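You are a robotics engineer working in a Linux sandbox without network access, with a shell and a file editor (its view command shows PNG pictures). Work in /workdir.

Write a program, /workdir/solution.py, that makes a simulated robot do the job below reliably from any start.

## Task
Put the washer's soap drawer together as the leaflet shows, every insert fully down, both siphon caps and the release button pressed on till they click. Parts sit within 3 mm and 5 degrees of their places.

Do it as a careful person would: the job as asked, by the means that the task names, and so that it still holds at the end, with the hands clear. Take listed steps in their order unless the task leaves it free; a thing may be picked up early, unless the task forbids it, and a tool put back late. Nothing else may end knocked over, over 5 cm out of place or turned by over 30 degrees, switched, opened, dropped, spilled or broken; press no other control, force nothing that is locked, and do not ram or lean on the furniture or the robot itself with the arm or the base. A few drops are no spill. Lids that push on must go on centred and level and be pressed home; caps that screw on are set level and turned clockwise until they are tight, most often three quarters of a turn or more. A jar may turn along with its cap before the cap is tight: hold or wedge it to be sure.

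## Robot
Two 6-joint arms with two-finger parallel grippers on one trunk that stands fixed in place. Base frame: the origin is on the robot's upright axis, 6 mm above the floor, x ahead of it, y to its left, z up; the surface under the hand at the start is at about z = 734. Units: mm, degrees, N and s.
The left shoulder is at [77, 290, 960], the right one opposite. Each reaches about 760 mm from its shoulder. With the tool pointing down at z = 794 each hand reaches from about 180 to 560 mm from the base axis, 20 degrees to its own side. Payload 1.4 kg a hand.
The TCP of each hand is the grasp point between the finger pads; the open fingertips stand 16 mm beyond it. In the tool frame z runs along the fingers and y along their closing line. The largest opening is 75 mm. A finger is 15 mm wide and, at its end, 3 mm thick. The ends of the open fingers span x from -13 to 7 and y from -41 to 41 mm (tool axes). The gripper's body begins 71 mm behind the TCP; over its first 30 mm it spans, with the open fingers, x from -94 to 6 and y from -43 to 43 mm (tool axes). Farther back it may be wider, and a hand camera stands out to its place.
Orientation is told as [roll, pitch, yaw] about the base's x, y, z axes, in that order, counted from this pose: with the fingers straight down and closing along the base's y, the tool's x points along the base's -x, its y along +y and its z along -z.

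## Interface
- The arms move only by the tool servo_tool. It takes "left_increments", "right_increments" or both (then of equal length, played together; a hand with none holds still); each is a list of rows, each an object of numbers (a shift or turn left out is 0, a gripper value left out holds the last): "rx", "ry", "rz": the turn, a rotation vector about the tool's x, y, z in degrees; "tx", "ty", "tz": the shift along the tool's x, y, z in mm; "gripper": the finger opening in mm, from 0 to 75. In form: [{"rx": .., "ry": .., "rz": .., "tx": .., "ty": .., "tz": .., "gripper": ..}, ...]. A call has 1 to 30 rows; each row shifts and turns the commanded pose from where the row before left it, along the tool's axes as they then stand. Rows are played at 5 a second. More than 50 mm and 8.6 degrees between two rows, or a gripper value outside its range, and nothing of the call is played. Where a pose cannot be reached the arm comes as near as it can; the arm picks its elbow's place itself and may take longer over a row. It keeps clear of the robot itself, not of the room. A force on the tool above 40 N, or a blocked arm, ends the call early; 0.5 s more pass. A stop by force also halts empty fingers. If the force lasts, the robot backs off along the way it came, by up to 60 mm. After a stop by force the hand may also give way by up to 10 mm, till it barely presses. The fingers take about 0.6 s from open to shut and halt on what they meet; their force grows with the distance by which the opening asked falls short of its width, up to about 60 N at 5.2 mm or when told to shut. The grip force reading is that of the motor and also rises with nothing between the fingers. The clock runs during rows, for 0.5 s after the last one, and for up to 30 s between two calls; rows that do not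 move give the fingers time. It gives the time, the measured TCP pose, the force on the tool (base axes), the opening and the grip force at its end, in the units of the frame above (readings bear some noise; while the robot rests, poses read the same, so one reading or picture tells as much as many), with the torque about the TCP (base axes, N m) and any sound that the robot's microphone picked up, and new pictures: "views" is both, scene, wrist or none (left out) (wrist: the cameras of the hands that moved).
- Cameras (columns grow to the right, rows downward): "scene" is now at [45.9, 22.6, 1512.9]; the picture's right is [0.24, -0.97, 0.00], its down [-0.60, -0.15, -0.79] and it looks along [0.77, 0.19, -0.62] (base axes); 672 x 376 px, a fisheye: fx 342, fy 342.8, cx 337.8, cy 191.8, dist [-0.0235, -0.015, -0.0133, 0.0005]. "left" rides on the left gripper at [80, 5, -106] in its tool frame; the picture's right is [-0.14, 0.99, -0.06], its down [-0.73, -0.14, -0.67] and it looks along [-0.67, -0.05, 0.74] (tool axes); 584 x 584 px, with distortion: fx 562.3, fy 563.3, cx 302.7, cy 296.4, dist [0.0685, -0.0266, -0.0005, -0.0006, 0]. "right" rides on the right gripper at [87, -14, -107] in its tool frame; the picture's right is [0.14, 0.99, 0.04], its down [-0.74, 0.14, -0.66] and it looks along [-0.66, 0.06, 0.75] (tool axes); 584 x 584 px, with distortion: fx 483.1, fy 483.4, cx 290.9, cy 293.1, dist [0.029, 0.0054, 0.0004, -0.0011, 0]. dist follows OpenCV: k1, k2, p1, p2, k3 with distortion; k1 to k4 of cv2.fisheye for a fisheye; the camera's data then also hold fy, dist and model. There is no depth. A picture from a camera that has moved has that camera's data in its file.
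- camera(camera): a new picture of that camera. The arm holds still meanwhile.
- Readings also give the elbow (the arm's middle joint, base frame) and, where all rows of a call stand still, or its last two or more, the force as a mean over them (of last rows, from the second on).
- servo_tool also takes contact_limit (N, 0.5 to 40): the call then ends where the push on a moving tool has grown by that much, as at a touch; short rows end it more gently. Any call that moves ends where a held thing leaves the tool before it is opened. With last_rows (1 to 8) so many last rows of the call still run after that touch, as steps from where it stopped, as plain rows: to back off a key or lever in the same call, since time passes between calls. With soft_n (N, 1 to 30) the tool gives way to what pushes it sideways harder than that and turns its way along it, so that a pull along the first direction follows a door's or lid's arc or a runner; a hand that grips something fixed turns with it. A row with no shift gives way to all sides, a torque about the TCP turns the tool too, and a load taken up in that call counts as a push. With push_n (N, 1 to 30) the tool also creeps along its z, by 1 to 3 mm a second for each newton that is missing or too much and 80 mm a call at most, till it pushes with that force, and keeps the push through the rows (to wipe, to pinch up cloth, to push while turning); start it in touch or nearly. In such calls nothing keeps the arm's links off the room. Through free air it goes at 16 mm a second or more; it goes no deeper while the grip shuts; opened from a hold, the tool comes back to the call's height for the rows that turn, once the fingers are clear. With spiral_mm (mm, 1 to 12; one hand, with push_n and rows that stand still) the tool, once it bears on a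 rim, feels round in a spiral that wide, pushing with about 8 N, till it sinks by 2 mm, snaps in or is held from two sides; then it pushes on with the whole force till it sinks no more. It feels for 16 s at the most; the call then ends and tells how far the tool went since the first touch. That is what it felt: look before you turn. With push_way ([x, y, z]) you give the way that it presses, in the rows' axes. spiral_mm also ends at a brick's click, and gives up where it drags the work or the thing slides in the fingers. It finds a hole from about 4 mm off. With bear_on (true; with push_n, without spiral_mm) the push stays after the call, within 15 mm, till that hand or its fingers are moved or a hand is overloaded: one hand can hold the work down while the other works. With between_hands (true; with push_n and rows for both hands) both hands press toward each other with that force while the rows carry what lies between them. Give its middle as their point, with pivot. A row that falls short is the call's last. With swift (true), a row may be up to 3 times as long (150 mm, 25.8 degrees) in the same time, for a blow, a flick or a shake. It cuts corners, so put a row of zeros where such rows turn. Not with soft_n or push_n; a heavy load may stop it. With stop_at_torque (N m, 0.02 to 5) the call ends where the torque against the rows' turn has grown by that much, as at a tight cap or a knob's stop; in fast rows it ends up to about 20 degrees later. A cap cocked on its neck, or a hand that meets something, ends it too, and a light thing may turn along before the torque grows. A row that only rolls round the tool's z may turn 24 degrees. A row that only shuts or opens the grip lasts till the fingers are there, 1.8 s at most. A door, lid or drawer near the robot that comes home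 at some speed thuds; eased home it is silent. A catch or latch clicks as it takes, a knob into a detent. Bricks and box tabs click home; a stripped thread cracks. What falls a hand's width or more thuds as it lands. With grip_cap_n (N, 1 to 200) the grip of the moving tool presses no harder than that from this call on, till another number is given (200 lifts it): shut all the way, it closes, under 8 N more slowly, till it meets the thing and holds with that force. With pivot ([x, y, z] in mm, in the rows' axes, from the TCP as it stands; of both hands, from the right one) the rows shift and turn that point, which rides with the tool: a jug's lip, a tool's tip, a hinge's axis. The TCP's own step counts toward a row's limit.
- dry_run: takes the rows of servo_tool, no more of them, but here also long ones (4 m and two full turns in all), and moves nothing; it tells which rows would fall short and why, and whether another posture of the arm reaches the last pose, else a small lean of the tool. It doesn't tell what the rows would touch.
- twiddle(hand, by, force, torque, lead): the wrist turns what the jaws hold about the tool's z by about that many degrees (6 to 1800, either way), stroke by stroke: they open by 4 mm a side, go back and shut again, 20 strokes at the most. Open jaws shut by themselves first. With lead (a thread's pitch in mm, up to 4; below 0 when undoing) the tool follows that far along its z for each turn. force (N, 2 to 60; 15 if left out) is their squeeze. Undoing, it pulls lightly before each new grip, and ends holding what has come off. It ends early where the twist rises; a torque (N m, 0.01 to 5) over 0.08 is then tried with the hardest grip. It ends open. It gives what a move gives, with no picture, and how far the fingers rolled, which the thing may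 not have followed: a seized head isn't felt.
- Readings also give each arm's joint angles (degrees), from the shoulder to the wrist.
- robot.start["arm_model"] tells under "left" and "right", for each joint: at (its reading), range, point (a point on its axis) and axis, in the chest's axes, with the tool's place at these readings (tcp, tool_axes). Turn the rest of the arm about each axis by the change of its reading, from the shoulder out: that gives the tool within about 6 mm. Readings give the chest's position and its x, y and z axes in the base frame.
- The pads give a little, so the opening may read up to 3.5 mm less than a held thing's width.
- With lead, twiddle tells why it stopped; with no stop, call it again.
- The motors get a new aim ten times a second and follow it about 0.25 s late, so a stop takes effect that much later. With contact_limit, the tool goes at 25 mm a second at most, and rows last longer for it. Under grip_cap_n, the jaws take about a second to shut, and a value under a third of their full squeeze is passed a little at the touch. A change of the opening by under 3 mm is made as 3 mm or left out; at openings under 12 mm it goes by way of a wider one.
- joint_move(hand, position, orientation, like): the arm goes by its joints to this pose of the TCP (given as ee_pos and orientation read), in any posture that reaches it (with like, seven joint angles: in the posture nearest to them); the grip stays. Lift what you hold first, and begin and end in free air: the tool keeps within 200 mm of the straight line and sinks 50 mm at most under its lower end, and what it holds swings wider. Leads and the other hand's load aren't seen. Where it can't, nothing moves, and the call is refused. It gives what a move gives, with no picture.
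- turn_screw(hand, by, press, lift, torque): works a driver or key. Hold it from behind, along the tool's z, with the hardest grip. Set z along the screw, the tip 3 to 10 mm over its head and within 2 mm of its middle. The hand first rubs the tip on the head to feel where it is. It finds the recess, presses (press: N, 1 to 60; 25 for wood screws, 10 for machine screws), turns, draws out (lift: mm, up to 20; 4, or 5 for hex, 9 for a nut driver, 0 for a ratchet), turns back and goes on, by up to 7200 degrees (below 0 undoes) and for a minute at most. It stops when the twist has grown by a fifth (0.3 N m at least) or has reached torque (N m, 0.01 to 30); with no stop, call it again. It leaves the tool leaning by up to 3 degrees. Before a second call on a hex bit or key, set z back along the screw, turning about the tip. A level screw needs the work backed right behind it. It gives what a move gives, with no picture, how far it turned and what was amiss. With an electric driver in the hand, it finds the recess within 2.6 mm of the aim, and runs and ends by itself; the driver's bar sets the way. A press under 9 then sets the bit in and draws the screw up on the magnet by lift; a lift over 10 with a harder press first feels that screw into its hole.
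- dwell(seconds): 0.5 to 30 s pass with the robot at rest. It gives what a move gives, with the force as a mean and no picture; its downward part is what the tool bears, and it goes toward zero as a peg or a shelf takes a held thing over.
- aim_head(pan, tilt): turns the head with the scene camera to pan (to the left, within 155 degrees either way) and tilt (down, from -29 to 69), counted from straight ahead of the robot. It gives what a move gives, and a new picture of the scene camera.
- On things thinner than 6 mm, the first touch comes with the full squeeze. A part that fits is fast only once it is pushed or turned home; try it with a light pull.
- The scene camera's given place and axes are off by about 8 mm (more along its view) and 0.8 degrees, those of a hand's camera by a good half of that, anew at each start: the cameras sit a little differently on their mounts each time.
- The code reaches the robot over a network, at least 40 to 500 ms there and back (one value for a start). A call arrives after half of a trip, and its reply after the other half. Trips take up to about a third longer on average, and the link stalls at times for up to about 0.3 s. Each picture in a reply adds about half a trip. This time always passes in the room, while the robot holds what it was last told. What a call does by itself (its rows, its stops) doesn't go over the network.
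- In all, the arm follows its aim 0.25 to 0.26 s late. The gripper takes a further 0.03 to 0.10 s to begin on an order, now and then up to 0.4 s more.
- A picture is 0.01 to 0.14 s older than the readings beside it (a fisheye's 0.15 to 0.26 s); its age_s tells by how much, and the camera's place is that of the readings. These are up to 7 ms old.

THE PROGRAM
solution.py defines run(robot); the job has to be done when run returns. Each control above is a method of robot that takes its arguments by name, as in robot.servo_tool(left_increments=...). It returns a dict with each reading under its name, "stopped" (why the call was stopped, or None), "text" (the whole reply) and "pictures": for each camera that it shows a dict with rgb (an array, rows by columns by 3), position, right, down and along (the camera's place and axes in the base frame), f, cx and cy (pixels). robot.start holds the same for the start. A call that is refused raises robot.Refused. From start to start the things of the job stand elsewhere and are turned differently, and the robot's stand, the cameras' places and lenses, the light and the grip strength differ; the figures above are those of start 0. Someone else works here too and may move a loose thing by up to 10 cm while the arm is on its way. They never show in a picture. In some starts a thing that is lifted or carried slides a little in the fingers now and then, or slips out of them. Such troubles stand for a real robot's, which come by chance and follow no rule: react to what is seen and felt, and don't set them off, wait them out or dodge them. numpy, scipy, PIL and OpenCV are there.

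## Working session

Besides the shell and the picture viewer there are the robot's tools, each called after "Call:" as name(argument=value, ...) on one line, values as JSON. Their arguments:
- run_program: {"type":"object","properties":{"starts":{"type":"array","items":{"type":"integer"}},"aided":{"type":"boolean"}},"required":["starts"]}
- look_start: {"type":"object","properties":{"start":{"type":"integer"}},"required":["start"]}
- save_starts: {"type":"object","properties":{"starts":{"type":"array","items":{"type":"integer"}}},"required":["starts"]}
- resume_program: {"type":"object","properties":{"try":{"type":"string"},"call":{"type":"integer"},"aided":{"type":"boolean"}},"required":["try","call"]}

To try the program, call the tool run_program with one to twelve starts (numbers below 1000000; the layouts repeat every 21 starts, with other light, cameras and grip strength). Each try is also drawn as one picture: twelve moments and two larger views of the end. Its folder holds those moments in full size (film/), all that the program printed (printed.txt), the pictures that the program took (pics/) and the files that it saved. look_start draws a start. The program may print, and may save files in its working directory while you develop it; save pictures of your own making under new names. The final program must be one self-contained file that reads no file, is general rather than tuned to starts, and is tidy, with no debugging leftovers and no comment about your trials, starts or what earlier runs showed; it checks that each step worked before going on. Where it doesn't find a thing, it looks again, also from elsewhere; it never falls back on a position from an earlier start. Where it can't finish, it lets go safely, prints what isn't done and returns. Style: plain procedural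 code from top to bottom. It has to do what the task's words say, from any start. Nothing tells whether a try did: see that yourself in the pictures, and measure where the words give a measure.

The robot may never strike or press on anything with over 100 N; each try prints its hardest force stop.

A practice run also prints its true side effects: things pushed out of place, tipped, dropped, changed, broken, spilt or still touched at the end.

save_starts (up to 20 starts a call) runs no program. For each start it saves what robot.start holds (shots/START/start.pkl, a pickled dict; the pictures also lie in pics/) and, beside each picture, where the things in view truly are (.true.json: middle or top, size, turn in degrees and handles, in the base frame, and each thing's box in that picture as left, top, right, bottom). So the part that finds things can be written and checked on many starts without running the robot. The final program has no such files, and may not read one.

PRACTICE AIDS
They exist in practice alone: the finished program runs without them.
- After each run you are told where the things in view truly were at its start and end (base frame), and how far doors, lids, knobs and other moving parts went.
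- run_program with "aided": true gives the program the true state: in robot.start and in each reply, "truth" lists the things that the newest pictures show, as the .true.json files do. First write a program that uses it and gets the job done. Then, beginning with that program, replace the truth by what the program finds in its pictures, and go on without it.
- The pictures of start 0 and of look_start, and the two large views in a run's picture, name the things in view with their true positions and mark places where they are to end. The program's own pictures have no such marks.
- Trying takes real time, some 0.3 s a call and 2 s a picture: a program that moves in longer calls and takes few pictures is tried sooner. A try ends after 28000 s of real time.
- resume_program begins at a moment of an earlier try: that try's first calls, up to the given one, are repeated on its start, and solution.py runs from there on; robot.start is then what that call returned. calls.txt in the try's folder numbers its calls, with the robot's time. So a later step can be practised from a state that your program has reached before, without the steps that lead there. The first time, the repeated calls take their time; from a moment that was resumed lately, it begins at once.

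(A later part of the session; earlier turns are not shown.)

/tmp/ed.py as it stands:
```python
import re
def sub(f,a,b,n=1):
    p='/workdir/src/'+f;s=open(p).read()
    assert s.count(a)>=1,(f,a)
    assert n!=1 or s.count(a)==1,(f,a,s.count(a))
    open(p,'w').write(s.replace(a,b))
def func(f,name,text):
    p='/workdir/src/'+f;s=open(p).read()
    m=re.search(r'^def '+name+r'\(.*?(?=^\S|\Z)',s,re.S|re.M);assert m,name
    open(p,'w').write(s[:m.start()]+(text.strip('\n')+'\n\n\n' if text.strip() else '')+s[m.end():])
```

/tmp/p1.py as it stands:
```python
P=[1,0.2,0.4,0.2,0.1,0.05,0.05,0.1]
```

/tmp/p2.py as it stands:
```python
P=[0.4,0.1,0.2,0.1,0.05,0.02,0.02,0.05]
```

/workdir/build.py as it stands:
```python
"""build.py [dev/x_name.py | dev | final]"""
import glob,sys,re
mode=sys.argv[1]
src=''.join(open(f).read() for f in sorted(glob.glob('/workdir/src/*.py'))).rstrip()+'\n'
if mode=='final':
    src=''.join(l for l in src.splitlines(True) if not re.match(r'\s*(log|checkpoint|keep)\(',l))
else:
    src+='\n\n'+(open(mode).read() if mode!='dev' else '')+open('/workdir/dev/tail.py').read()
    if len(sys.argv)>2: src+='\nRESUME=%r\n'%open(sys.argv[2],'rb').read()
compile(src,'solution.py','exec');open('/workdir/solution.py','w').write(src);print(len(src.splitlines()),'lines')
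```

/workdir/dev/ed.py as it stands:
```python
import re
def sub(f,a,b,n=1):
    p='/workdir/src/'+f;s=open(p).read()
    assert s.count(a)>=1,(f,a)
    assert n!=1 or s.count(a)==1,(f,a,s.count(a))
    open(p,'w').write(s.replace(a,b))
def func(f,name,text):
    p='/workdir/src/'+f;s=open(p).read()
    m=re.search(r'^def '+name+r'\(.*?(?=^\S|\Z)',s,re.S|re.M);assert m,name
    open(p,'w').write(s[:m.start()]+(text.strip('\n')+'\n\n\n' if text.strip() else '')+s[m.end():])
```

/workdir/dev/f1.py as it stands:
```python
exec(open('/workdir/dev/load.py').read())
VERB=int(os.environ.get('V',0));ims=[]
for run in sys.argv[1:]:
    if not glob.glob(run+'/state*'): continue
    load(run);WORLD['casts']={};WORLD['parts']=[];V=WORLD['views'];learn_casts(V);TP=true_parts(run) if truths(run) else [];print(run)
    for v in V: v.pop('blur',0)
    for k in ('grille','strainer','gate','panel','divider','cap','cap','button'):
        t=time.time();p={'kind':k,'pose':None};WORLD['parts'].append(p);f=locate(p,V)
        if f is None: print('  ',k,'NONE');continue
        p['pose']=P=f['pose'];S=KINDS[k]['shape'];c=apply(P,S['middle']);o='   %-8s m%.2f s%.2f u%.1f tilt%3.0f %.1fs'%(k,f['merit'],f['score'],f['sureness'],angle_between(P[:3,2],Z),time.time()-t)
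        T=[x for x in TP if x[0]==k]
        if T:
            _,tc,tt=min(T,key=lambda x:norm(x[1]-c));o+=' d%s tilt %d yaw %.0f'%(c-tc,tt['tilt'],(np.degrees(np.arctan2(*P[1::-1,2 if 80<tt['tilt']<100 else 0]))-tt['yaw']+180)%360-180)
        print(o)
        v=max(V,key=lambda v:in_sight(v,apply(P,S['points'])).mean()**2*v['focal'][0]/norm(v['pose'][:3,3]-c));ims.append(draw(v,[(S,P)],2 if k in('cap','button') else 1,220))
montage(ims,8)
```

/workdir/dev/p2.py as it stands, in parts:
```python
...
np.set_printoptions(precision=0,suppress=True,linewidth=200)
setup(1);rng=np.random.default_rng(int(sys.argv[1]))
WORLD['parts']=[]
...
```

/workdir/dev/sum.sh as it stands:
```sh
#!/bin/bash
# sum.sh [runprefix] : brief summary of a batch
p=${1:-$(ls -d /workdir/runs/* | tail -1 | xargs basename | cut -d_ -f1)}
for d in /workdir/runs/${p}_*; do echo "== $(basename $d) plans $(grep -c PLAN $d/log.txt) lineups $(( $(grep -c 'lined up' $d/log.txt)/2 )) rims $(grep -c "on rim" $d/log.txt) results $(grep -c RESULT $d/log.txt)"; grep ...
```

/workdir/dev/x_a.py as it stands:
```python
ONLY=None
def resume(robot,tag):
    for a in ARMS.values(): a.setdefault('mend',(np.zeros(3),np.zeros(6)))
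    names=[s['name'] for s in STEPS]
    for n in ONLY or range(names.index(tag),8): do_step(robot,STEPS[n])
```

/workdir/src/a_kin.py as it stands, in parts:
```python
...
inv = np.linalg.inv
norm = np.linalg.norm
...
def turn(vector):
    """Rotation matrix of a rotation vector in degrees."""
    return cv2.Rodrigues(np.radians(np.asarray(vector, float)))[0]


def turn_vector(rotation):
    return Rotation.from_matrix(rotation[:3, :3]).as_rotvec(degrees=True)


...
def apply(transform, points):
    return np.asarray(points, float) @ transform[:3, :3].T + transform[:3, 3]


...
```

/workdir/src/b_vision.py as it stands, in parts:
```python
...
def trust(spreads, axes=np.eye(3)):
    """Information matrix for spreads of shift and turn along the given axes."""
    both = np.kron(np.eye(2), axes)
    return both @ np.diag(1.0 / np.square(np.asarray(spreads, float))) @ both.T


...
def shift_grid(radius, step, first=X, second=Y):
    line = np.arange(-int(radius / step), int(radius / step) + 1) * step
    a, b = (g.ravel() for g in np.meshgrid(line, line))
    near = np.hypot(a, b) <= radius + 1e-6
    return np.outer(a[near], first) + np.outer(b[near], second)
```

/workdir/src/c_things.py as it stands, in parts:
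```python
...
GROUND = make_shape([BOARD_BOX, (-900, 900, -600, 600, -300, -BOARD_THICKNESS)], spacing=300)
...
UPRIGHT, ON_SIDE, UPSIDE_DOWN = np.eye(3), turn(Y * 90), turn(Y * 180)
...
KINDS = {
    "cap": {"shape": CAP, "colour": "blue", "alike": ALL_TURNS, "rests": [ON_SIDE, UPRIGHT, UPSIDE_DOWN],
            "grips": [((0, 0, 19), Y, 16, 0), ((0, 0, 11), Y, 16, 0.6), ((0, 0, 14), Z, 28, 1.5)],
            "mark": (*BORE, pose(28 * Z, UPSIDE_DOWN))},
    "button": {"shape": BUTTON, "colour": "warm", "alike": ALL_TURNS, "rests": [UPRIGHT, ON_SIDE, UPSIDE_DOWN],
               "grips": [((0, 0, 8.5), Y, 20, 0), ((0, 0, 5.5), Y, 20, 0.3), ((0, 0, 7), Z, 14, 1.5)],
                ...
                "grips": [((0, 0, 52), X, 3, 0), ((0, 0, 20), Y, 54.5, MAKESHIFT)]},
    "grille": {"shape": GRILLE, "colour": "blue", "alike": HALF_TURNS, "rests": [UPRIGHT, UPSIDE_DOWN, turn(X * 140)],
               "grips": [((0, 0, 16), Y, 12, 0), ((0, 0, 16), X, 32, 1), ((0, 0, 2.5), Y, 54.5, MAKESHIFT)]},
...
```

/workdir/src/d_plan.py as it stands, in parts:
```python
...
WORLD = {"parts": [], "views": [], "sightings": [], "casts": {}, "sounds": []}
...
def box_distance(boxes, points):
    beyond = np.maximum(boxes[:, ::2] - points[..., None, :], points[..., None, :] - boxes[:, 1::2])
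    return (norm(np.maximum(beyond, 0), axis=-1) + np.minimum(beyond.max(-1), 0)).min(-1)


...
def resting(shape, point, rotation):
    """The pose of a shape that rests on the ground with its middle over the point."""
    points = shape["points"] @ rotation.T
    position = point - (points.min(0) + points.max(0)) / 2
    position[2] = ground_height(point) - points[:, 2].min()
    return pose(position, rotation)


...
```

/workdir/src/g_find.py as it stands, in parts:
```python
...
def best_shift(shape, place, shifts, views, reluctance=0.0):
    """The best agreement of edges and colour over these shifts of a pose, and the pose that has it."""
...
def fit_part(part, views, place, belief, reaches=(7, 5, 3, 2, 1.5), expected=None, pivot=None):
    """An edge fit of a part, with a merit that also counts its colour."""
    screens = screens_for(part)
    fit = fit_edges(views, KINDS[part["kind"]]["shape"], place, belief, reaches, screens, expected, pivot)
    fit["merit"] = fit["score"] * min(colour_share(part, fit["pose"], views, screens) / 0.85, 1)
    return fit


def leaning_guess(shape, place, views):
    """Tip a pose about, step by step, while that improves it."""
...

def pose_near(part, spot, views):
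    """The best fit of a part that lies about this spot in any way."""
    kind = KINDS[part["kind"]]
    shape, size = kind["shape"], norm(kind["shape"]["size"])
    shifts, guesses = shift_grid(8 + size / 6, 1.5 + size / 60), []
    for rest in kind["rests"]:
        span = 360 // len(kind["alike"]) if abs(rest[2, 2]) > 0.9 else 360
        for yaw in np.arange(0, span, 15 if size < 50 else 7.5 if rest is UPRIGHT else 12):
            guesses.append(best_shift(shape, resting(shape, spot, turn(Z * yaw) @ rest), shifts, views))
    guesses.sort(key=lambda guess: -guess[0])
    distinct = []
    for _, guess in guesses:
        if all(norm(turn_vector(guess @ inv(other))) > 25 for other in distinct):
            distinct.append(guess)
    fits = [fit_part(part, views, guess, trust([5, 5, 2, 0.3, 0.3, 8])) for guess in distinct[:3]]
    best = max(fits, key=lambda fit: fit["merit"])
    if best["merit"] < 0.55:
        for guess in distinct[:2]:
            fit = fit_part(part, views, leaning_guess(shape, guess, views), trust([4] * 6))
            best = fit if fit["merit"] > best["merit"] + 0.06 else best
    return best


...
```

```bash
cd /workdir && sed -i 's/^setup(1)/setup(0)/' dev/p2.py && export OMP_NUM_THREADS=1; (python dev/f1.py runs/011_start* 2>&1 | grep -E "runs|grille|panel|Error|line" > /tmp/o1.txt & python dev/p2.py 0; wait); cat /tmp/o1.txt
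```

```text
divider right c20.4 w54 o75 -30 -> [ 0.  0. 52.] w3 final 1 -15 q [ 27.  11. 124.  -6.  46.  43.] [-22.  13. 121.  -5. -41.  39.] gaps 33 72 1.6s
divider right c18.2 w54 o75  +0 -> [ 0.  0. 52.] w3 final 1 -30 q [ 19.  39.  86.  60.  51. -99.] [-32.   8. 113.  18.  -8.  63.] gaps 39 59 1.6s
divider right c18.2 w54 o75  +0 -> [ 0.  0. 52.] w3 final 1 -30 q [ 19.  39.  86.  60.  51. -99.] [-32.   8. 113.  18.  -8.  63.] gaps 39 59 1.5s
panel right c16.8 w66 o75 +30 -> [-7. 25. 62.] w14 final 1  +0 q [ 43.   4. 113.  18. -22. -55.] [-14.  31. 108.  35. -64. 113.] gaps 54 76 1.6s
panel left c17.2 w66 o75 +15 -> [ -7. -25.  62.] w14 final 1 -30 q [-25.   6. 125.  -5. -19.  58.] [ 23.   8. 120.   4.  44.   0.] gaps 46 66 1.6s
panel right c24.4 w66 o75 -30 -> [-7.  0. 62.] w14 final 0 -45 q [ 28.  11. 112.  24.  35.  92.] [-19.  35.  82.  41. -62.   1.] gaps 15 48 1.5s
panel right c16.7 w66 o75  -0 -> [-7. 25. 62.] w14 final 1 -15 q [ 49.   4. 127.   8.   7. 108.] [-21.  31.  83.  39. -48.  13.] gaps 48 53 1.5s
panel left c19.4 w66 o75 -45 -> [ -7. -25.  62.] w14 final 1 -30 q [-23.  24.  93.  44. -46.   2.] [ 24.   4. 127.   5.  50.  89.] gaps 40 63 1.5s
panel left c21.2 w66 o75  -0 -> [-7.  0. 62.] w14 final 1 -60 q [-16.  48.  86.  64. -63.  91.] [ 51.  10. 108.  35.  -3. 102.] gaps 27 65 1.6s
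strainer left c13.1 w54 o75  +0 -> [ 0.  0. 51.] w4 final 1  +0 q [-20.  27. 102.  30. -43.  89.] [ 31.   4. 123.   4.  15. -50.] gaps 39 63 1.8s
strainer right c15.8 w54 o75 -30 -> [ 0.  0. 51.] w4 final 1 -30 q [ 25.  12. 125. -12.  43.  -3.] [-20.  38.  76.  54. -49.  26.] gaps 35 66 1.7s
strainer left c13.1 w54 o75  +0 -> [ 0.  0. 51.] w4 final 1  +0 q [-20.  27. 102.  30. -43.  89.] [ 31.   4. 123.   4.  15. -50.] gaps 39 63 1.8s
strainer right c16.1 w43 o69 -45 -> [ 0.  0. 51.] w4 final 1 -30 q [ 33.   6. 122.   3.  27.  45.] [-18.  21. 116.  14. -49. 104.] gaps 25 66 1.7s
strainer right c5.7 w4 o30 -35 0.9s
strainer left c5.4 w4 o30 +35 1.1s
grille left c15.4 w54 o75 -30 -> [ 0.  0. 16.] w12 final 1 +15 q [-17.  42.  90.  54. -67.  96.] [ 25.  13. 123. -13.  50.  15.] gaps 18 89 1.5s
grille right c17.6 w54 o75  +0 -> [ 0.  0. 16.] w12 final 1 -30 q [ 20.  20. 129. -40.  60.  -7.] [-17.  43.  92.  54. -72. 106.] gaps 17 96 1.5s
grille right c17.6 w54 o75  -0 -> [ 0.  0. 16.] w12 final 1 -30 q [ 20.  20. 129. -40.  60.  -7.] [-17.  43.  92.  54. -72. 106.] gaps 17 96 1.5s
grille NONE [450. 287. 766.]
grille NONE [ 476. -251.  766.]
grille NONE [452. 289. 766.]
runs/011_start105
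   grille   m0.58 s0.58 uinf tilt  0 1.4s d[ 2.4  0.2 -1.7] tilt 0 yaw -1
   panel    m0.65 s0.65 u0.0 tilt  0 1.8s d[-0.8  0.6  0.9] tilt 0 yaw -1
runs/011_start107
   grille   m0.72 s0.72 uinf tilt  0 1.3s d[-3.3 -2.5  1. ] tilt 0 yaw 0
   panel    m0.64 s0.64 u1.1 tilt  1 1.8s d[ 2.8 -1.   0.3] tilt 0 yaw -0
runs/011_start108
   grille   m0.61 s0.61 uinf tilt  0 1.3s d[-0.9 -1.5  0.7] tilt 0 yaw -179
   panel    m0.56 s0.56 u2.1 tilt  0 1.7s d[ 3.5 -0.1  0.2] tilt 0 yaw 1
runs/011_start115
   grille   m0.64 s0.64 uinf tilt  0 1.4s d[ 2.5 -1.   0.7] tilt 0 yaw -179
   panel    m0.70 s0.70 u1.1 tilt  0 1.8s d[-2.1 -0.1 -1.4] tilt 0 yaw 1
runs/011_start120
   grille   m0.66 s0.66 uinf tilt168 1.9s d[ -6.5   0.6 -14.4] tilt 12 yaw -178
   panel    m0.70 s0.70 u3.8 tilt  0 1.7s d[0.1 0.3 0.2] tilt 0 yaw 2
runs/011_start122
   grille   m0.69 s0.69 uinf tilt  0 1.3s d[-0.4 -0.9  0.1] tilt 0 yaw 1
   panel    m0.67 s0.67 u0.5 tilt  0 1.8s d[ 1.2  0.4 -1. ] tilt 0 yaw 1
runs/011_start124
   grille   m0.70 s0.70 uinf tilt  0 1.3s d[ 0.2 -0.6  0.1] tilt 0 yaw 1
   panel    m0.64 s0.64 u1.5 tilt  0 1.7s d[-0.4 -0.2 -0.7] tilt 0 yaw 1
```

```bash
cd /workdir && python - <<'EOF'
exec(open('dev/ed.py').read())
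sub('c_things.py','[UPRIGHT, UPSIDE_DOWN, turn(X * 140)]','[UPRIGHT, UPSIDE_DOWN]')
func('g_find.py','pose_near','''
def fit_on_ground(part, views, place, belief):
    """A fit of a part whose merit is less if it lies in the ground or hovers over it."""
    fit = fit_part(part, views, place, belief)
    points = apply(inv(WORLD["board"]) @ fit["pose"], KINDS[part["kind"]]["shape"]["points"])
    fit["merit"] *= np.interp(box_distance(GROUND["boxes"], points).min(), (-6, -3, 5, 15), (0.75, 1, 1, 0.85))
    return fit


def pose_near(part, spot, views):
    """The best fit of a part that lies about this spot in any way."""
    kind = KINDS[part["kind"]]
    shape, size = kind["shape"], norm(kind["shape"]["size"])
    shifts, firsts, seconds = shift_grid(8 + size / 6, 1.5 + size / 60), [], []
    for rest in kind["rests"]:
        span = 360 // len(kind["alike"]) if abs(rest[2, 2]) > 0.9 else 360
        guesses = [best_shift(shape, resting(shape, spot, turn(Z * yaw) @ rest), shifts, views)
                   for yaw in np.arange(0, span, 15 if size < 50 else 7.5 if rest is UPRIGHT else 12)]
        guesses.sort(key=lambda guess: -guess[0])
        firsts.append(guesses[0][1])
        seconds += [guess for _, guess in guesses if norm(turn_vector(guess @ inv(firsts[-1]))) > 25][:1]
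    fits = [fit_on_ground(part, views, guess, trust([5, 5, 1, 0.3, 0.3, 8])) for guess in firsts + seconds]
    best = max(fits, key=lambda fit: fit["merit"])
    for guess in firsts if best["merit"] < 0.55 else ():
        fit = fit_on_ground(part, views, leaning_guess(shape, guess, views), trust([4] * 6))
        best = fit if fit["merit"] > best["merit"] + 0.06 else best
    return best
''')
EOF
export OMP_NUM_THREADS=1; (python dev/f1.py runs/011_start1[01]* > /tmp/o1.txt 2>&1 & python dev/f1.py runs/011_start12* runs/010* > /tmp/o2.txt 2>&1; wait); cat /tmp/o1.txt /tmp/o2.txt
```

```text
runs/011_start105
   grille   m0.58 s0.58 uinf tilt  0 1.3s d[ 2.4  0.2 -1.6] tilt 0 yaw -1
   strainer m0.62 s0.63 uinf tilt  0 1.3s d[ 0.4 -0.8 -2.2] tilt 0 yaw -2
   gate     m0.70 s0.70 uinf tilt  0 0.8s d[-0.8 -0.2  0.2] tilt 0 yaw 179
   panel    m0.65 s0.65 u0.0 tilt  0 2.1s d[-0.8  0.6  0.9] tilt 0 yaw -1
   divider  m0.69 s0.69 uinf tilt  0 0.8s d[-1.4 -0.7  0.5] tilt 0 yaw 179
   cap      m0.72 s0.72 u2.9 tilt 90 0.6s d[-0.3 -0.5 -0. ] tilt 90 yaw -20
   cap      m0.58 s0.58 u0.3 tilt 90 0.5s d[ 1.9  0.  -1.3] tilt 90 yaw 21
   button   m0.60 s0.60 u4.5 tilt  0 0.6s d[ 0.5 -1.7  0.1] tilt 0 yaw 134
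runs/011_start107
   grille   m0.72 s0.72 uinf tilt  0 1.2s d[-3.3 -2.5  1. ] tilt 0 yaw 0
   strainer m0.66 s0.66 uinf tilt  0 1.3s d[-3.4 -0.5 -0.9] tilt 0 yaw 1
   gate     m0.76 s0.76 uinf tilt  0 0.8s d[1.2 0.  0.1] tilt 0 yaw 0
   panel    m0.64 s0.64 u1.1 tilt  1 2.2s d[ 2.8 -1.   0.3] tilt 0 yaw -0
   divider  m0.70 s0.70 uinf tilt  0 0.8s d[ 2.  -1.5  0.3] tilt 0 yaw 1
   cap      m0.69 s0.69 u1.1 tilt 90 0.6s d[ 0.6  0.  -0.2] tilt 90 yaw 3
   cap      m0.76 s0.76 u1.0 tilt 90 0.6s d[ 2.5 -2.   0.8] tilt 90 yaw -2
   button   m0.73 s0.74 u2.0 tilt  0 0.5s d[-3.1  0.4 -0.4] tilt 0 yaw 112
runs/011_start108
   grille   m0.61 s0.61 uinf tilt  0 1.2s d[-0.9 -1.5  0.7] tilt 0 yaw -179
   strainer m0.54 s0.54 uinf tilt  0 2.0s d[-2.9  0.2  0.6] tilt 0 yaw -179
   gate     m0.72 s0.72 uinf tilt  0 0.8s d[ 2.  -0.1  0.3] tilt 0 yaw 1
   panel    m0.56 s0.56 u2.1 tilt  0 2.2s d[ 3.5 -0.1  0.2] tilt 0 yaw 1
   divider  m0.58 s0.58 uinf tilt  0 0.8s d[ 1.6  0.4 -0.3] tilt 0 yaw 0
   cap      m0.64 s0.64 u0.9 tilt 90 0.5s d[-0.3 -1.1  0.2] tilt 90 yaw 13
   cap      m0.60 s0.60 u0.7 tilt 90 0.5s d[ 0.9 -1.2 -0.3] tilt 90 yaw -0
   button   m0.60 s0.63 u2.6 tilt  0 0.5s d[-1.6  1.9  0.6] tilt 0 yaw -173
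runs/011_start115
   grille   m0.64 s0.64 uinf tilt  0 1.2s d[ 2.5 -1.   0.6] tilt 0 yaw -179
   strainer m0.62 s0.62 uinf tilt 14 1.9s d[ 0.5  0.7 -1.7] tilt 13 yaw -0
   gate     m0.55 s0.55 uinf tilt  0 0.8s d[-0.8  1.3  1.4] tilt 0 yaw -179
   panel    m0.70 s0.70 u1.1 tilt  0 2.2s d[-2.1 -0.1 -1.4] tilt 0 yaw 1
   divider  m0.61 s0.61 uinf tilt  0 0.8s d[-1.1  0.4 -0.4] tilt 0 yaw -179
   cap      m0.52 s0.52 u1.8 tilt 90 0.9s d[ 1.2 -0.8  0.2] tilt 89 yaw -92
   cap      m0.68 s0.68 u1.8 tilt 90 0.6s d[-0.5  0.2 -0.2] tilt 89 yaw -92
   button   m0.57 s0.75 u0.0 tilt  0 1.9s d[ 1.  -1.1 -0.3] tilt 180 yaw -76
runs/011_start120
   grille   m0.68 s0.68 uinf tilt 12 1.9s d[-2.7  0.8  3.2] tilt 12 yaw 2
   strainer m0.63 s0.63 uinf tilt  0 1.3s d[-0.  -1.2 -1.7] tilt 0 yaw 2
   gate     m0.74 s0.74 uinf tilt  0 0.8s d[-0.3 -1.3 -0.2] tilt 0 yaw 2
   panel    m0.70 s0.70 u3.8 tilt  0 2.2s d[0.1 0.3 0.2] tilt 0 yaw 2
   divider  m0.74 s0.74 uinf tilt  0 0.9s d[ 0.4 -0.5 -0.1] tilt 0 yaw 1
   cap      m0.54 s0.54 u0.8 tilt 90 1.0s d[0.4 0.1 1.2] tilt 89 yaw 91
   cap      m0.60 s0.60 u4.2 tilt 90 0.6s d[ 1.7  1.7 -1. ] tilt 89 yaw 94
   button   m0.36 s0.55 u0.9 tilt  0 2.6s d[-0.6 -0.3  0.2] tilt 0 yaw 27
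runs/011_start122
   grille   m0.69 s0.69 uinf tilt  0 1.1s d[-0.4 -0.9  0.1] tilt 0 yaw 1
   strainer m0.63 s0.63 uinf tilt  0 1.3s d[-0.3  0.  -0.9] tilt 0 yaw -179
   gate     m0.71 s0.71 uinf tilt  0 0.8s d[ 1.9 -0.6 -0.7] tilt 0 yaw 1
   panel    m0.67 s0.67 u0.5 tilt  0 2.2s d[ 1.2  0.4 -1. ] tilt 0 yaw 1
   divider  m0.73 s0.73 uinf tilt  0 0.8s d[ 0.6  0.3 -0.6] tilt 0 yaw 1
   cap      m0.61 s0.61 u0.8 tilt 90 0.5s d[ 0.9 -0.8 -0.6] tilt 90 yaw -4
   cap      m0.57 s0.57 u0.0 tilt 90 0.5s d[ 0.9 -1.3 -0.6] tilt 90 yaw -4
   button   m0.57 s0.62 u1.9 tilt  0 0.5s d[-0.  -1.6 -1.7] tilt 0 yaw -19
runs/011_start124
   grille   m0.70 s0.70 uinf tilt  0 1.2s d[ 0.2 -0.6  0.1] tilt 0 yaw 1
   strainer m0.66 s0.66 uinf tilt  0 1.3s d[ 0.1 -0.  -1.8] tilt 0 yaw -179
   gate     m0.59 s0.60 uinf tilt  0 0.8s d[ 0.2 -0.3 -0.2] tilt 0 yaw 0
   panel    m0.64 s0.64 u1.5 tilt  0 2.2s d[-0.4 -0.2 -0.7] tilt 0 yaw 1
   divider  m0.64 s0.64 uinf tilt  0 0.9s d[ 0.7  0.6 -0.2] tilt 0 yaw 0
   cap      m0.75 s0.75 u1.3 tilt 90 0.6s d[-0.6 -0.6  0.2] tilt 89 yaw -92
   cap      m0.73 s0.73 u1.4 tilt 90 0.6s d[ 0.9 -0.6  0.2] tilt 89 yaw 94
   button   m0.72 s0.72 u1.0 tilt  0 0.5s d[-0.1 -0.9 -1.1] tilt 0 yaw 43
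runs/010_start1
   grille   m0.73 s0.73 uinf tilt  1 1.2s
   strainer m0.71 s0.71 uinf tilt 13 2.1s
   gate     m0.60 s0.60 uinf tilt  0 0.8s
   panel    m0.65 s0.65 u0.0 tilt  0 2.2s
   divider  m0.67 s0.67 uinf tilt  0 0.8s
   cap      m0.55 s0.55 u0.3 tilt 90 1.0s
   cap      m0.75 s0.75 u0.9 tilt 90 0.6s
   button   m0.80 s0.80 u3.5 tilt  0 0.5s
runs/010_start4
   grille   m0.66 s0.66 uinf tilt  0 1.2s
   strainer m0.62 s0.62 uinf tilt  0 1.2s
   gate     m0.70 s0.70 uinf tilt  0 0.8s
   panel    m0.66 s0.66 u2.0 tilt  0 2.2s
   divider  m0.70 s0.70 uinf tilt  0 0.8s
   cap      m0.66 s0.66 u4.8 tilt180 0.5s
   cap      m0.67 s0.67 u3.4 tilt 90 0.6s
   button   m0.60 s0.60 u0.0 tilt 90 0.5s
```

```bash
cd /workdir && python build.py dev/x_a.py && df -h /workdir | tail -1
```

```text
2095 lines
/dev/vda        252G  2.9G   79G   4% /
```

Call:
run_program(starts=[4,5,6,7,8,9], aided=true)

```text
start 4: the program ran to its end; ended at 566 s after 240 calls; force stops 0; side effects: none; picture: runs/019_start4/film.png
truly, at the start (base frame, mm): grey divider middle [482.0, 218.0, 781.0], turned 96.0 degrees; green liquid gate middle [572.0, 171.0, 781.0], turned 78.0 degrees; yellow strainer middle [409.0, -362.0, 781.0], turned 179.0 degrees; blue grille middle [500.0, -276.0, 762.0], turned 2.0 degrees; front panel middle [494.0, 264.0, 783.0], turned 101.0 degrees; blue siphon cap middle [661.0, 224.0, 758.0], turned 101.0 degrees; blue siphon cap middle [646.0, -205.0, 752.0], turned 8.0 degrees; orange release button middle [359.0, -307.0, 748.0], turned 92.0 degrees; soap drawer middle [484.0, -35.0, 774.0], turned -96.0 degrees; drawer work board middle [525.0, -28.0, 751.0], turned -96.0 degrees
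truly, at the end (base frame, mm): grey divider middle [482.0, 218.0, 781.0], turned 96.0 degrees; green liquid gate middle [344.0, -130.0, 769.0], turned 32.0 degrees; yellow strainer middle [409.0, -362.0, 781.0], turned 179.0 degrees; blue grille middle [500.0, -276.0, 762.0], turned 2.0 degrees; front panel middle [494.0, 264.0, 783.0], turned 101.0 degrees; blue siphon cap middle [689.0, 214.0, 746.0], turned 163.0 degrees; orange release button middle [359.0, -307.0, 748.0], turned 92.0 degrees
Stopped because the second siphon cap cannot be gripped where it lies. Not done: second siphon cap, divider, grille, liquid gate, strainer, release button, front panel.
calls 240 pics 58 sim 566 real 609 wait 443

start 5: the program ran to its end; ended at 834 s after 496 calls; force stops 0; side effects: none; picture: runs/019_start5/film.png
truly, at the start (base frame, mm): grey divider middle [460.0, 130.0, 792.0], turned 84.0 degrees; green liquid gate middle [557.0, 160.0, 792.0], turned 95.0 degrees; yellow strainer middle [411.0, -398.0, 786.0], turned 18.0 degrees; blue grille middle [649.0, -397.0, 773.0], turned -136.0 degrees; front panel middle [555.0, 223.0, 794.0], turned -126.0 degrees; blue siphon cap middle [561.0, 116.0, 769.0], turned 145.0 degrees
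truly, at the end (base frame, mm): grey divider middle [524.0, -64.0, 796.0], turned 95.0 degrees; green liquid gate middle [464.0, -44.0, 796.0], turned 95.0 degrees; yellow strainer middle [473.0, -153.0, 796.0], turned 95.0 degrees; blue grille middle [529.0, -119.0, 813.0], turned -85.0 degrees; front panel middle [485.0, 54.0, 795.0], turned -85.0 degrees; blue siphon cap middle [519.0, -6.0, 784.0], turned 101.0 degrees; orange release button middle [505.0, -194.0, 805.0], turned -21.0 degrees
The soap drawer is put together.
calls 496 pics 117 sim 834 real 1079 wait 897

start 6: the program ran to its end; ended at 778 s after 435 calls; force stops 0; side effects: none; picture: runs/019_start6/film.png
truly, at the start (base frame, mm): grey divider middle [448.0, 190.0, 785.0], turned 100.0 degrees; green liquid gate middle [547.0, 151.0, 785.0], turned 73.0 degrees; yellow strainer middle [489.0, -285.0, 785.0], turned 40.0 degrees; blue grille middle [583.0, -380.0, 765.0], turned -27.0 degrees; front panel middle [602.0, 282.0, 787.0], turned -19.0 degrees; blue siphon cap middle [414.0, 111.0, 762.0], turned -88.0 degrees; orange release button middle [446.0, -436.0, 749.0], turned 44.0 degrees
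truly, at the end (base frame, mm): grey divider middle [506.0, -48.0, 789.0], turned 91.0 degrees; green liquid gate middle [447.0, -24.0, 789.0], turned 91.0 degrees; yellow strainer middle [450.0, -133.0, 789.0], turned 91.0 degrees; blue grille middle [508.0, -103.0, 805.0], turned 91.0 degrees; front panel middle [475.0, 73.0, 788.0], turned -89.0 degrees; blue siphon cap middle [505.0, 11.0, 776.0], turned -30.0 degrees
The soap drawer is put together.
calls 435 pics 101 sim 778 real 980 wait 794

start 7: the program ran to its end; ended at 828 s after 471 calls; force stops 0; side effects: none; picture: runs/019_start7/film.png
truly, at the start (base frame, mm): grey divider middle [575.0, 63.0, 785.0], turned 100.0 degrees; green liquid gate middle [466.0, 88.0, 785.0], turned 88.0 degrees; yellow strainer middle [444.0, -522.0, 773.0], turned 137.0 degrees; blue grille middle [546.0, -421.0, 766.0], turned 177.0 degrees; front panel middle [447.0, 183.0, 787.0], turned 21.0 degrees; blue siphon cap middle [632.0, -245.0, 762.0], turned -94.0 degrees; blue siphon cap middle [522.0, -324.0, 762.0], turned 169.0 degrees; orange release button middle [436.0, -451.0, 761.0], turned -101.0 degrees; soap drawer middle [482.0, -144.0, 778.0], turned -92.0 degrees; drawer work board middle [523.0, -135.0, 755.0], turned -92.0 degrees
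truly, at the end (base frame, mm): grey divider middle [513.0, -133.0, 789.0], turned 88.0 degrees; green liquid gate middle [455.0, -106.0, 789.0], turned 88.0 degrees; yellow strainer middle [451.0, -215.0, 789.0], turned -92.0 degrees; blue grille middle [510.0, -189.0, 806.0], turned -92.0 degrees; front panel middle [488.0, -11.0, 788.0], turned -92.0 degrees; blue siphon cap middle [515.0, -76.0, 776.0], turned 36.0 degrees; orange release button middle [478.0, -260.0, 797.0], turned -108.0 degrees; soap drawer middle [483.0, -144.0, 778.0], turned -92.0 degrees
The soap drawer is put together.
calls 471 pics 107 sim 828 real 1014 wait 832

start 8: the program ran to its end; ended at 317 s after 127 calls; force stops 0; side effects: none; picture: runs/019_start8/film.png
truly, at the start (base frame, mm): grey divider middle [500.0, 60.0, 774.0], turned -84.0 degrees; green liquid gate middle [620.0, 56.0, 774.0], turned 75.0 degrees; yellow strainer middle [416.0, -393.0, 774.0], turned 28.0 degrees; blue grille middle [603.0, -509.0, 755.0], turned -6.0 degrees; front panel middle [594.0, 153.0, 776.0], turned 61.0 degrees; blue siphon cap middle [725.0, -189.0, 739.0], turned 24.0 degrees; orange release button middle [415.0, -452.0, 750.0], turned 21.0 degrees; soap drawer middle [515.0, -190.0, 767.0], turned -96.0 degrees; drawer work board middle [556.0, -183.0, 744.0], turned -96.0 degrees
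truly, at the end (base frame, mm): green liquid gate middle [620.0, 56.0, 774.0], turned 75.0 degrees; yellow strainer middle [416.0, -393.0, 774.0], turned 28.0 degrees; blue grille middle [603.0, -509.0, 755.0], turned -6.0 degrees; front panel middle [594.0, 153.0, 776.0], turned 61.0 degrees; blue siphon cap middle [725.0, -189.0, 739.0], turned 24.0 degrees; blue siphon cap middle [552.0, -124.0, 766.0], turned 92.0 degrees; orange release button middle [415.0, -452.0, 750.0], turned 21.0 degrees; soap drawer middle [515.0, -190.0, 767.0], turned -96.0 degrees
Stopped because the second siphon cap cannot be gripped where it lies. Not done: second siphon cap, divider, grille, liquid gate, strainer, release button, front panel.
calls 127 pics 36 sim 316 real 377 wait 246

start 9: the program ran to its end; ended at 832 s after 453 calls; force stops 0; side effects: none; picture: runs/019_start9/film.png
truly, at the start (base frame, mm): grey divider middle [457.0, 84.0, 784.0], turned 79.0 degrees; green liquid gate middle [564.0, 32.0, 784.0], turned 69.0 degrees; yellow strainer middle [438.0, -344.0, 784.0], turned 66.0 degrees; blue grille middle [489.0, -485.0, 765.0], turned -44.0 degrees; front panel middle [499.0, 176.0, 786.0], turned -115.0 degrees; blue siphon cap middle [588.0, -302.0, 761.0], turned 50.0 degrees; orange release button middle [403.0, -472.0, 760.0], turned -7.0 degrees; soap drawer middle [454.0, -169.0, 777.0], turned -94.0 degrees; drawer work board middle [495.0, -160.0, 754.0], turned -94.0 degrees
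truly, at the end (base frame, mm): grey divider middle [484.0, -159.0, 788.0], turned 86.0 degrees; green liquid gate middle [427.0, -131.0, 788.0], turned 86.0 degrees; yellow strainer middle [420.0, -240.0, 788.0], turned 86.0 degrees; blue grille middle [481.0, -215.0, 805.0], turned 86.0 degrees; front panel middle [463.0, -37.0, 787.0], turned -94.0 degrees; blue siphon cap middle [488.0, -102.0, 775.0], turned 76.0 degrees; orange release button middle [447.0, -285.0, 796.0], turned -68.0 degrees; soap drawer middle [454.0, -169.0, 777.0], turned -94.0 degrees; drawer work board middle [495.0, -160.0, 754.0], turned -94.0 degrees
The soap drawer is put together.
calls 453 pics 109 sim 832 real 1069 wait 862
```

```bash
cd /workdir; dev/sum.sh 019; grep -E "PLAN|TROUBLE|plan cost|gripped|down|inspect" runs/019_start{4,8}/log.txt | cut -c10-180
```

```text
== 019_start4 plans 9 lineups 1 rims 0 results 1
47/15 TROUBLE the fingers missed the cap
102/26 TROUBLE the cap is not where it should be
224/51 TROUBLE the left hand cannot reach its goal
226/52 TROUBLE the second siphon cap cannot be gripped where it lies
228/53 TROUBLE the second siphon cap cannot be gripped where it lies
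230/54 TROUBLE the second siphon cap cannot be gripped where it lies
232/55 TROUBLE the second siphon cap cannot be gripped where it lies
234/56 TROUBLE the second siphon cap cannot be gripped where it lies
236/57 TROUBLE the second siphon cap cannot be gripped where it lies
238/58 TROUBLE the second siphon cap cannot be gripped where it lies
== 019_start5 plans 12 lineups 9 rims 11 results 8
== 019_start6 plans 13 lineups 8 rims 5 results 8
33/15 TROUBLE the right hand cannot reach its goal
== 019_start7 plans 12 lineups 9 rims 7 results 8
== 019_start8 plans 3 lineups 1 rims 0 results 1
111/29 TROUBLE the second siphon cap cannot be gripped where it lies
113/30 TROUBLE the second siphon cap cannot be gripped where it lies
115/31 TROUBLE the second siphon cap cannot be gripped where it lies
117/32 TROUBLE the second siphon cap cannot be gripped where it lies
119/33 TROUBLE the second siphon cap cannot be gripped where it lies
121/34 TROUBLE the second siphon cap cannot be gripped where it lies
123/35 TROUBLE the second siphon cap cannot be gripped where it lies
125/36 TROUBLE the second siphon cap cannot be gripped where it lies
== 019_start9 plans 12 lineups 8 rims 9 results 8
55/18 TROUBLE the cap is not where it should be
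start4/log.txt:31/14 inspect cap 0.66 [-0.1 -0.1  0.1 -0.   0.   0.6]
start4/log.txt:31/14   plan cost 18.73
start4/log.txt:31/14 PLAN first siphon cap cap left False False 24.0 [-38, 35] [669.9 186.  757.3] [381.6 302.9 737.2]
start4/log.txt:45/15 gripped 0.0 [ 6.  -1.1 12.  -1.4 -1.6 -0.1]
start4/log.txt:47/15 TROUBLE the fingers missed the cap
start4/log.txt:49/16 inspect cap 0.71 [ -20.1   -3.1   25.6  -27.  -147.6   -2.4]
start4/log.txt:51/17 inspect cap 0.66 [-0.5 -0.1  0.3  0.  -0.  -2.3]
start4/log.txt:53/18 inspect cap 0.66 [ 0.6 -0.4 -0.5  0.  -0.  -1.1]
start4/log.txt:55/19 inspect cap 0.73 [-1.7 -1.8 -0.2 -0.   0.  -1.5]
start4/log.txt:55/19   plan cost 23.09
start4/log.txt:55/19 PLAN first siphon cap cap right False False 42.0 [-40, -40] [ 635.7 -229.7  765.2] [340.  140.  764.9]
start4/log.txt:64/20 gripped 14.6 [ 0.  -4.5  1.3  0.6  0.5 -0.8]
start4/log.txt:72/21 down [-1.3  2.1  1.  -0.1  0.3  0.2] [-1.4 -4.3  5.3]
start4/log.txt:78/22 inspect cap 0.77 [-2.2 -1.6  0.   0.1  0.  -0. ]
start4/log.txt:78/22   plan cost 16.95
start4/log.txt:78/22 PLAN first siphon cap cap left False False 42.0 [35, -45] [337.  140.5 764.9] [343.6 153.4 746.8]
start4/log.txt:86/23 gripped 14.6 [-0.5 -0.9 -1.9  0.1 -0.1 -0.1]
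start4/log.txt:93/24 down [-7.7  1.4  2.5 -0.3  2.3  0.3] [-2.4  1.4  7. ]
start4/log.txt:99/25 inspect cap 0.69 [-2.7  2.2 -0.1 -0.   0.   2.4]
start4/log.txt:99/25   plan cost 9.17
start4/log.txt:99/25 PLAN first siphon cap cap right False False 42.0 [-40, 40] [332.8 157.6 744.8] [ 330.  -136.7  737.2]
start4/log.txt:102/26 TROUBLE the cap is not where it should be
start4/log.txt:109/29 inspect cap 0.7 [ 5.7  1.2 -0.2  0.  -0.  -0.7]
start4/log.txt:111/30 inspect cap 0.66 [-0.2  0.  -0.1  0.  -0.   0.6]
start4/log.txt:113/31 inspect cap 0.73 [-3.8 -2.2 -0.3  0.   0.  -0.6]
start4/log.txt:113/31   plan cost 12.1
start4/log.txt:113/31 PLAN first siphon cap cap left False False 42.0 [0, 0] [318.8 210.5 744.7] [330.  -14.  744.9]
start4/log.txt:123/32 gripped 14.6 [-4.5  0.7 -0.3  0.2  1.  -0.4]
start4/log.txt:130/33 down [-2.9  2.2  0.4  0.8  0.6 -0.4] [-1.9  2.7  4.7]
start4/log.txt:136/34 inspect cap 0.71 [ 0.3 -0.5 -0.  -0.   0.  -0.5]
start4/log.txt:136/34   plan cost 8.49
start4/log.txt:136/34 PLAN first siphon cap cap left False False 42.0 [-45, 35] [327.2 -12.3 744.8] [381.6 302.9 737.2]
start4/log.txt:143/35 gripped 14.4 [ 1.1  0.6  4.4 -0.3 -0.1  0.3]
start4/log.txt:151/36 down [-0.5  2.6  0.7 -0.   0.1 -0.1] [-1.8 -0.4  3.3]
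start4/log.txt:157/37 inspect cap 0.67 [-0.   0.2  0.2 -0.   0.   1.3]
start4/log.txt:159/38 inspect cap 0.71 [ 0.9  1.9 -0.3 -0.  -0.   0.4]
start4/log.txt:159/38   plan cost 2.07
start4/log.txt:159/38 PLAN first siphon cap cap left True False 42.0 [-25, -25] [381.1 305.6 736.6] [522.   13.2 756.7]
start4/log.txt:167/39 gripped 14.8 [ 0.2  0.1 -2.4 -0.9  0.1 -0.5]
start4/log.txt:198/46 inspect cap 0.71 [-0.1 -0.1  0.1  0.  -0.  -0.5]
start4/log.txt:200/47 inspect gate 0.74 [ 0.1 -0.  -0.1 -0.  -0.  -0.1]
start4/log.txt:200/47   plan cost 10.42
start4/log.txt:200/47 PLAN second siphon cap gate left False False 29.0 [-25, -25] [580.  151.  749.2] [ 340.  -140.   736.9]
start4/log.txt:207/48 gripped 2.0 [ 0.7  1.   2.2 -1.  -0.3 -0. ]
start4/log.txt:216/49 down [-1.9  0.5  1.2 -0.2 -0.2 -0.2] [-2.4  3.5  3.1]
start4/log.txt:222/50 inspect cap 0.73 [-0.3  0.4  0.3  0.  -0.   3. ]
start4/log.txt:222/50   plan cost 20.81
start4/log.txt:222/50 PLAN second siphon cap cap left False False 54.0 [-40, -10] [695.3 175.1 745.7] [330.  -14.  744.9]
start4/log.txt:224/51 TROUBLE the left hand cannot reach its goal
start4/log.txt:226/52 inspect cap 0.7 [-0.3 -0.1  0.2  0.  -0.  -2.5]
start4/log.txt:226/52 TROUBLE the second siphon cap cannot be gripped where it lies
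start4/log.txt:228/53 inspect cap 0.71 [-0.5  0.1  0.1  0.  -0.  -0.5]
start4/log.txt:228/53 TROUBLE the second siphon cap cannot be gripped where it lies
start4/log.txt:230/54 inspect cap 0.71 [ 0.2  0.   0.2 -0.   0.   0.9]
start4/log.txt:230/54 TROUBLE the second siphon cap cannot be gripped where it lies
start4/log.txt:232/55 inspect cap 0.72 [-0.4  0.   0.1  0.  -0.  -0.3]
start4/log.txt:232/55 TROUBLE the second siphon cap cannot be gripped where it lies
start4/log.txt:234/56 inspect cap 0.71 [-0.1 -0.   0.1  0.   0.  -0.2]
start4/log.txt:234/56 TROUBLE the second siphon cap cannot be gripped where it lies
start4/log.txt:236/57 inspect cap 0.72 [ 0.  -0.   0.  -0.   0.  -0.7]
start4/log.txt:236/57 TROUBLE the second siphon cap cannot be gripped where it lies
start4/log.txt:238/58 inspect cap 0.72 [-0.1  0.   0.  -0.   0.   0.4]
start4/log.txt:238/58 TROUBLE the second siphon cap cannot be gripped where it lies
start8/log.txt:31/14 inspect cap 0.76 [ 0.5 -0.8  0.  -0.  -0.  -0.2]
start8/log.txt:33/15 inspect cap 0.83 [ 0.4  1.2 -0.1 -0.   0.   0.3]
start8/log.txt:33/15   plan cost 10.87
start8/log.txt:33/15 PLAN first siphon cap cap right False False 42.0 [0, 0] [ 496.8 -551.4  757.1] [ 347.  -152.1  745.3]
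start8/log.txt:38/16 gripped 14.6 [ 1.5 -0.9  3.1  0.2  0.3 -0.3]
start8/log.txt:45/17 down [-2.9 -3.4 -0.7 -0.1  0.7 -0.4] [-1.2 -1.5  6.8]
start8/log.txt:51/18 inspect cap 0.8 [ 2.4  0.4  0.3 -0.  -0.  -1.1]
start8/log.txt:51/18   plan cost 7.08
start8/log.txt:51/18 PLAN first siphon cap cap left False False 42.0 [-45, 35] [ 346.7 -155.7  745.6] [328.3  -2.9 737.6]
start8/log.txt:58/19 gripped 14.8 [-0.2 -0.   2.1  0.2 -0.2 -0.1]
start8/log.txt:65/20 down [-0.9 -0.   2.1  0.1 -0.1 -0.2] [-2.4  4.2  3.7]
start8/log.txt:71/21 inspect cap 0.77 [-2.2 -5.1 -0.3 -0.  -0.   1. ]
start8/log.txt:71/21   plan cost 1.23
start8/log.txt:71/21 PLAN first siphon cap cap right True False 42.0 [5, 5] [327.1  -5.6 737. ] [ 540.  -135.9  757.1]
start8/log.txt:79/22 gripped 14.8 [ 0.3  0.8 -0.9  0.6 -0.7  0.4]
start8/log.txt:111/29 inspect cap 0.75 [-0.  -2.8 -0.1 -0.  -0.  -0.7]
start8/log.txt:111/29 TROUBLE the second siphon cap cannot be gripped where it lies
start8/log.txt:113/30 inspect cap 0.77 [-0.1  0.1 -0.  -0.  -0.   0.4]
start8/log.txt:113/30 TROUBLE the second siphon cap cannot be gripped where it lies
start8/log.txt:115/31 inspect cap 0.75 [-0.2 -0.2  0.  -0.  -0.   0.1]
start8/log.txt:115/31 TROUBLE the second siphon cap cannot be gripped where it lies
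start8/log.txt:117/32 inspect cap 0.78 [ 0.3  0.6 -0.1 -0.  -0.   0.7]
start8/log.txt:117/32 TROUBLE the second siphon cap cannot be gripped where it lies
start8/log.txt:119/33 inspect cap 0.75 [ 0.  -0.2 -0.  -0.  -0.  -0.3]
start8/log.txt:119/33 TROUBLE the second siphon cap cannot be gripped where it lies
start8/log.txt:121/34 inspect cap 0.78 [-0.1  0.1  0.  -0.  -0.  -0. ]
start8/log.txt:121/34 TROUBLE the second siphon cap cannot be gripped where it lies
start8/log.txt:123/35 inspect cap 0.78 [-0.2 -0.   0.1 -0.  -0.  -0.5]
start8/log.txt:123/35 TROUBLE the second siphon cap cannot be gripped where it lies
start8/log.txt:125/36 inspect cap 0.78 [-0.1  0.1  0.1 -0.  -0.  -0. ]
start8/log.txt:125/36 TROUBLE the second siphon cap cannot be gripped where it lies
```

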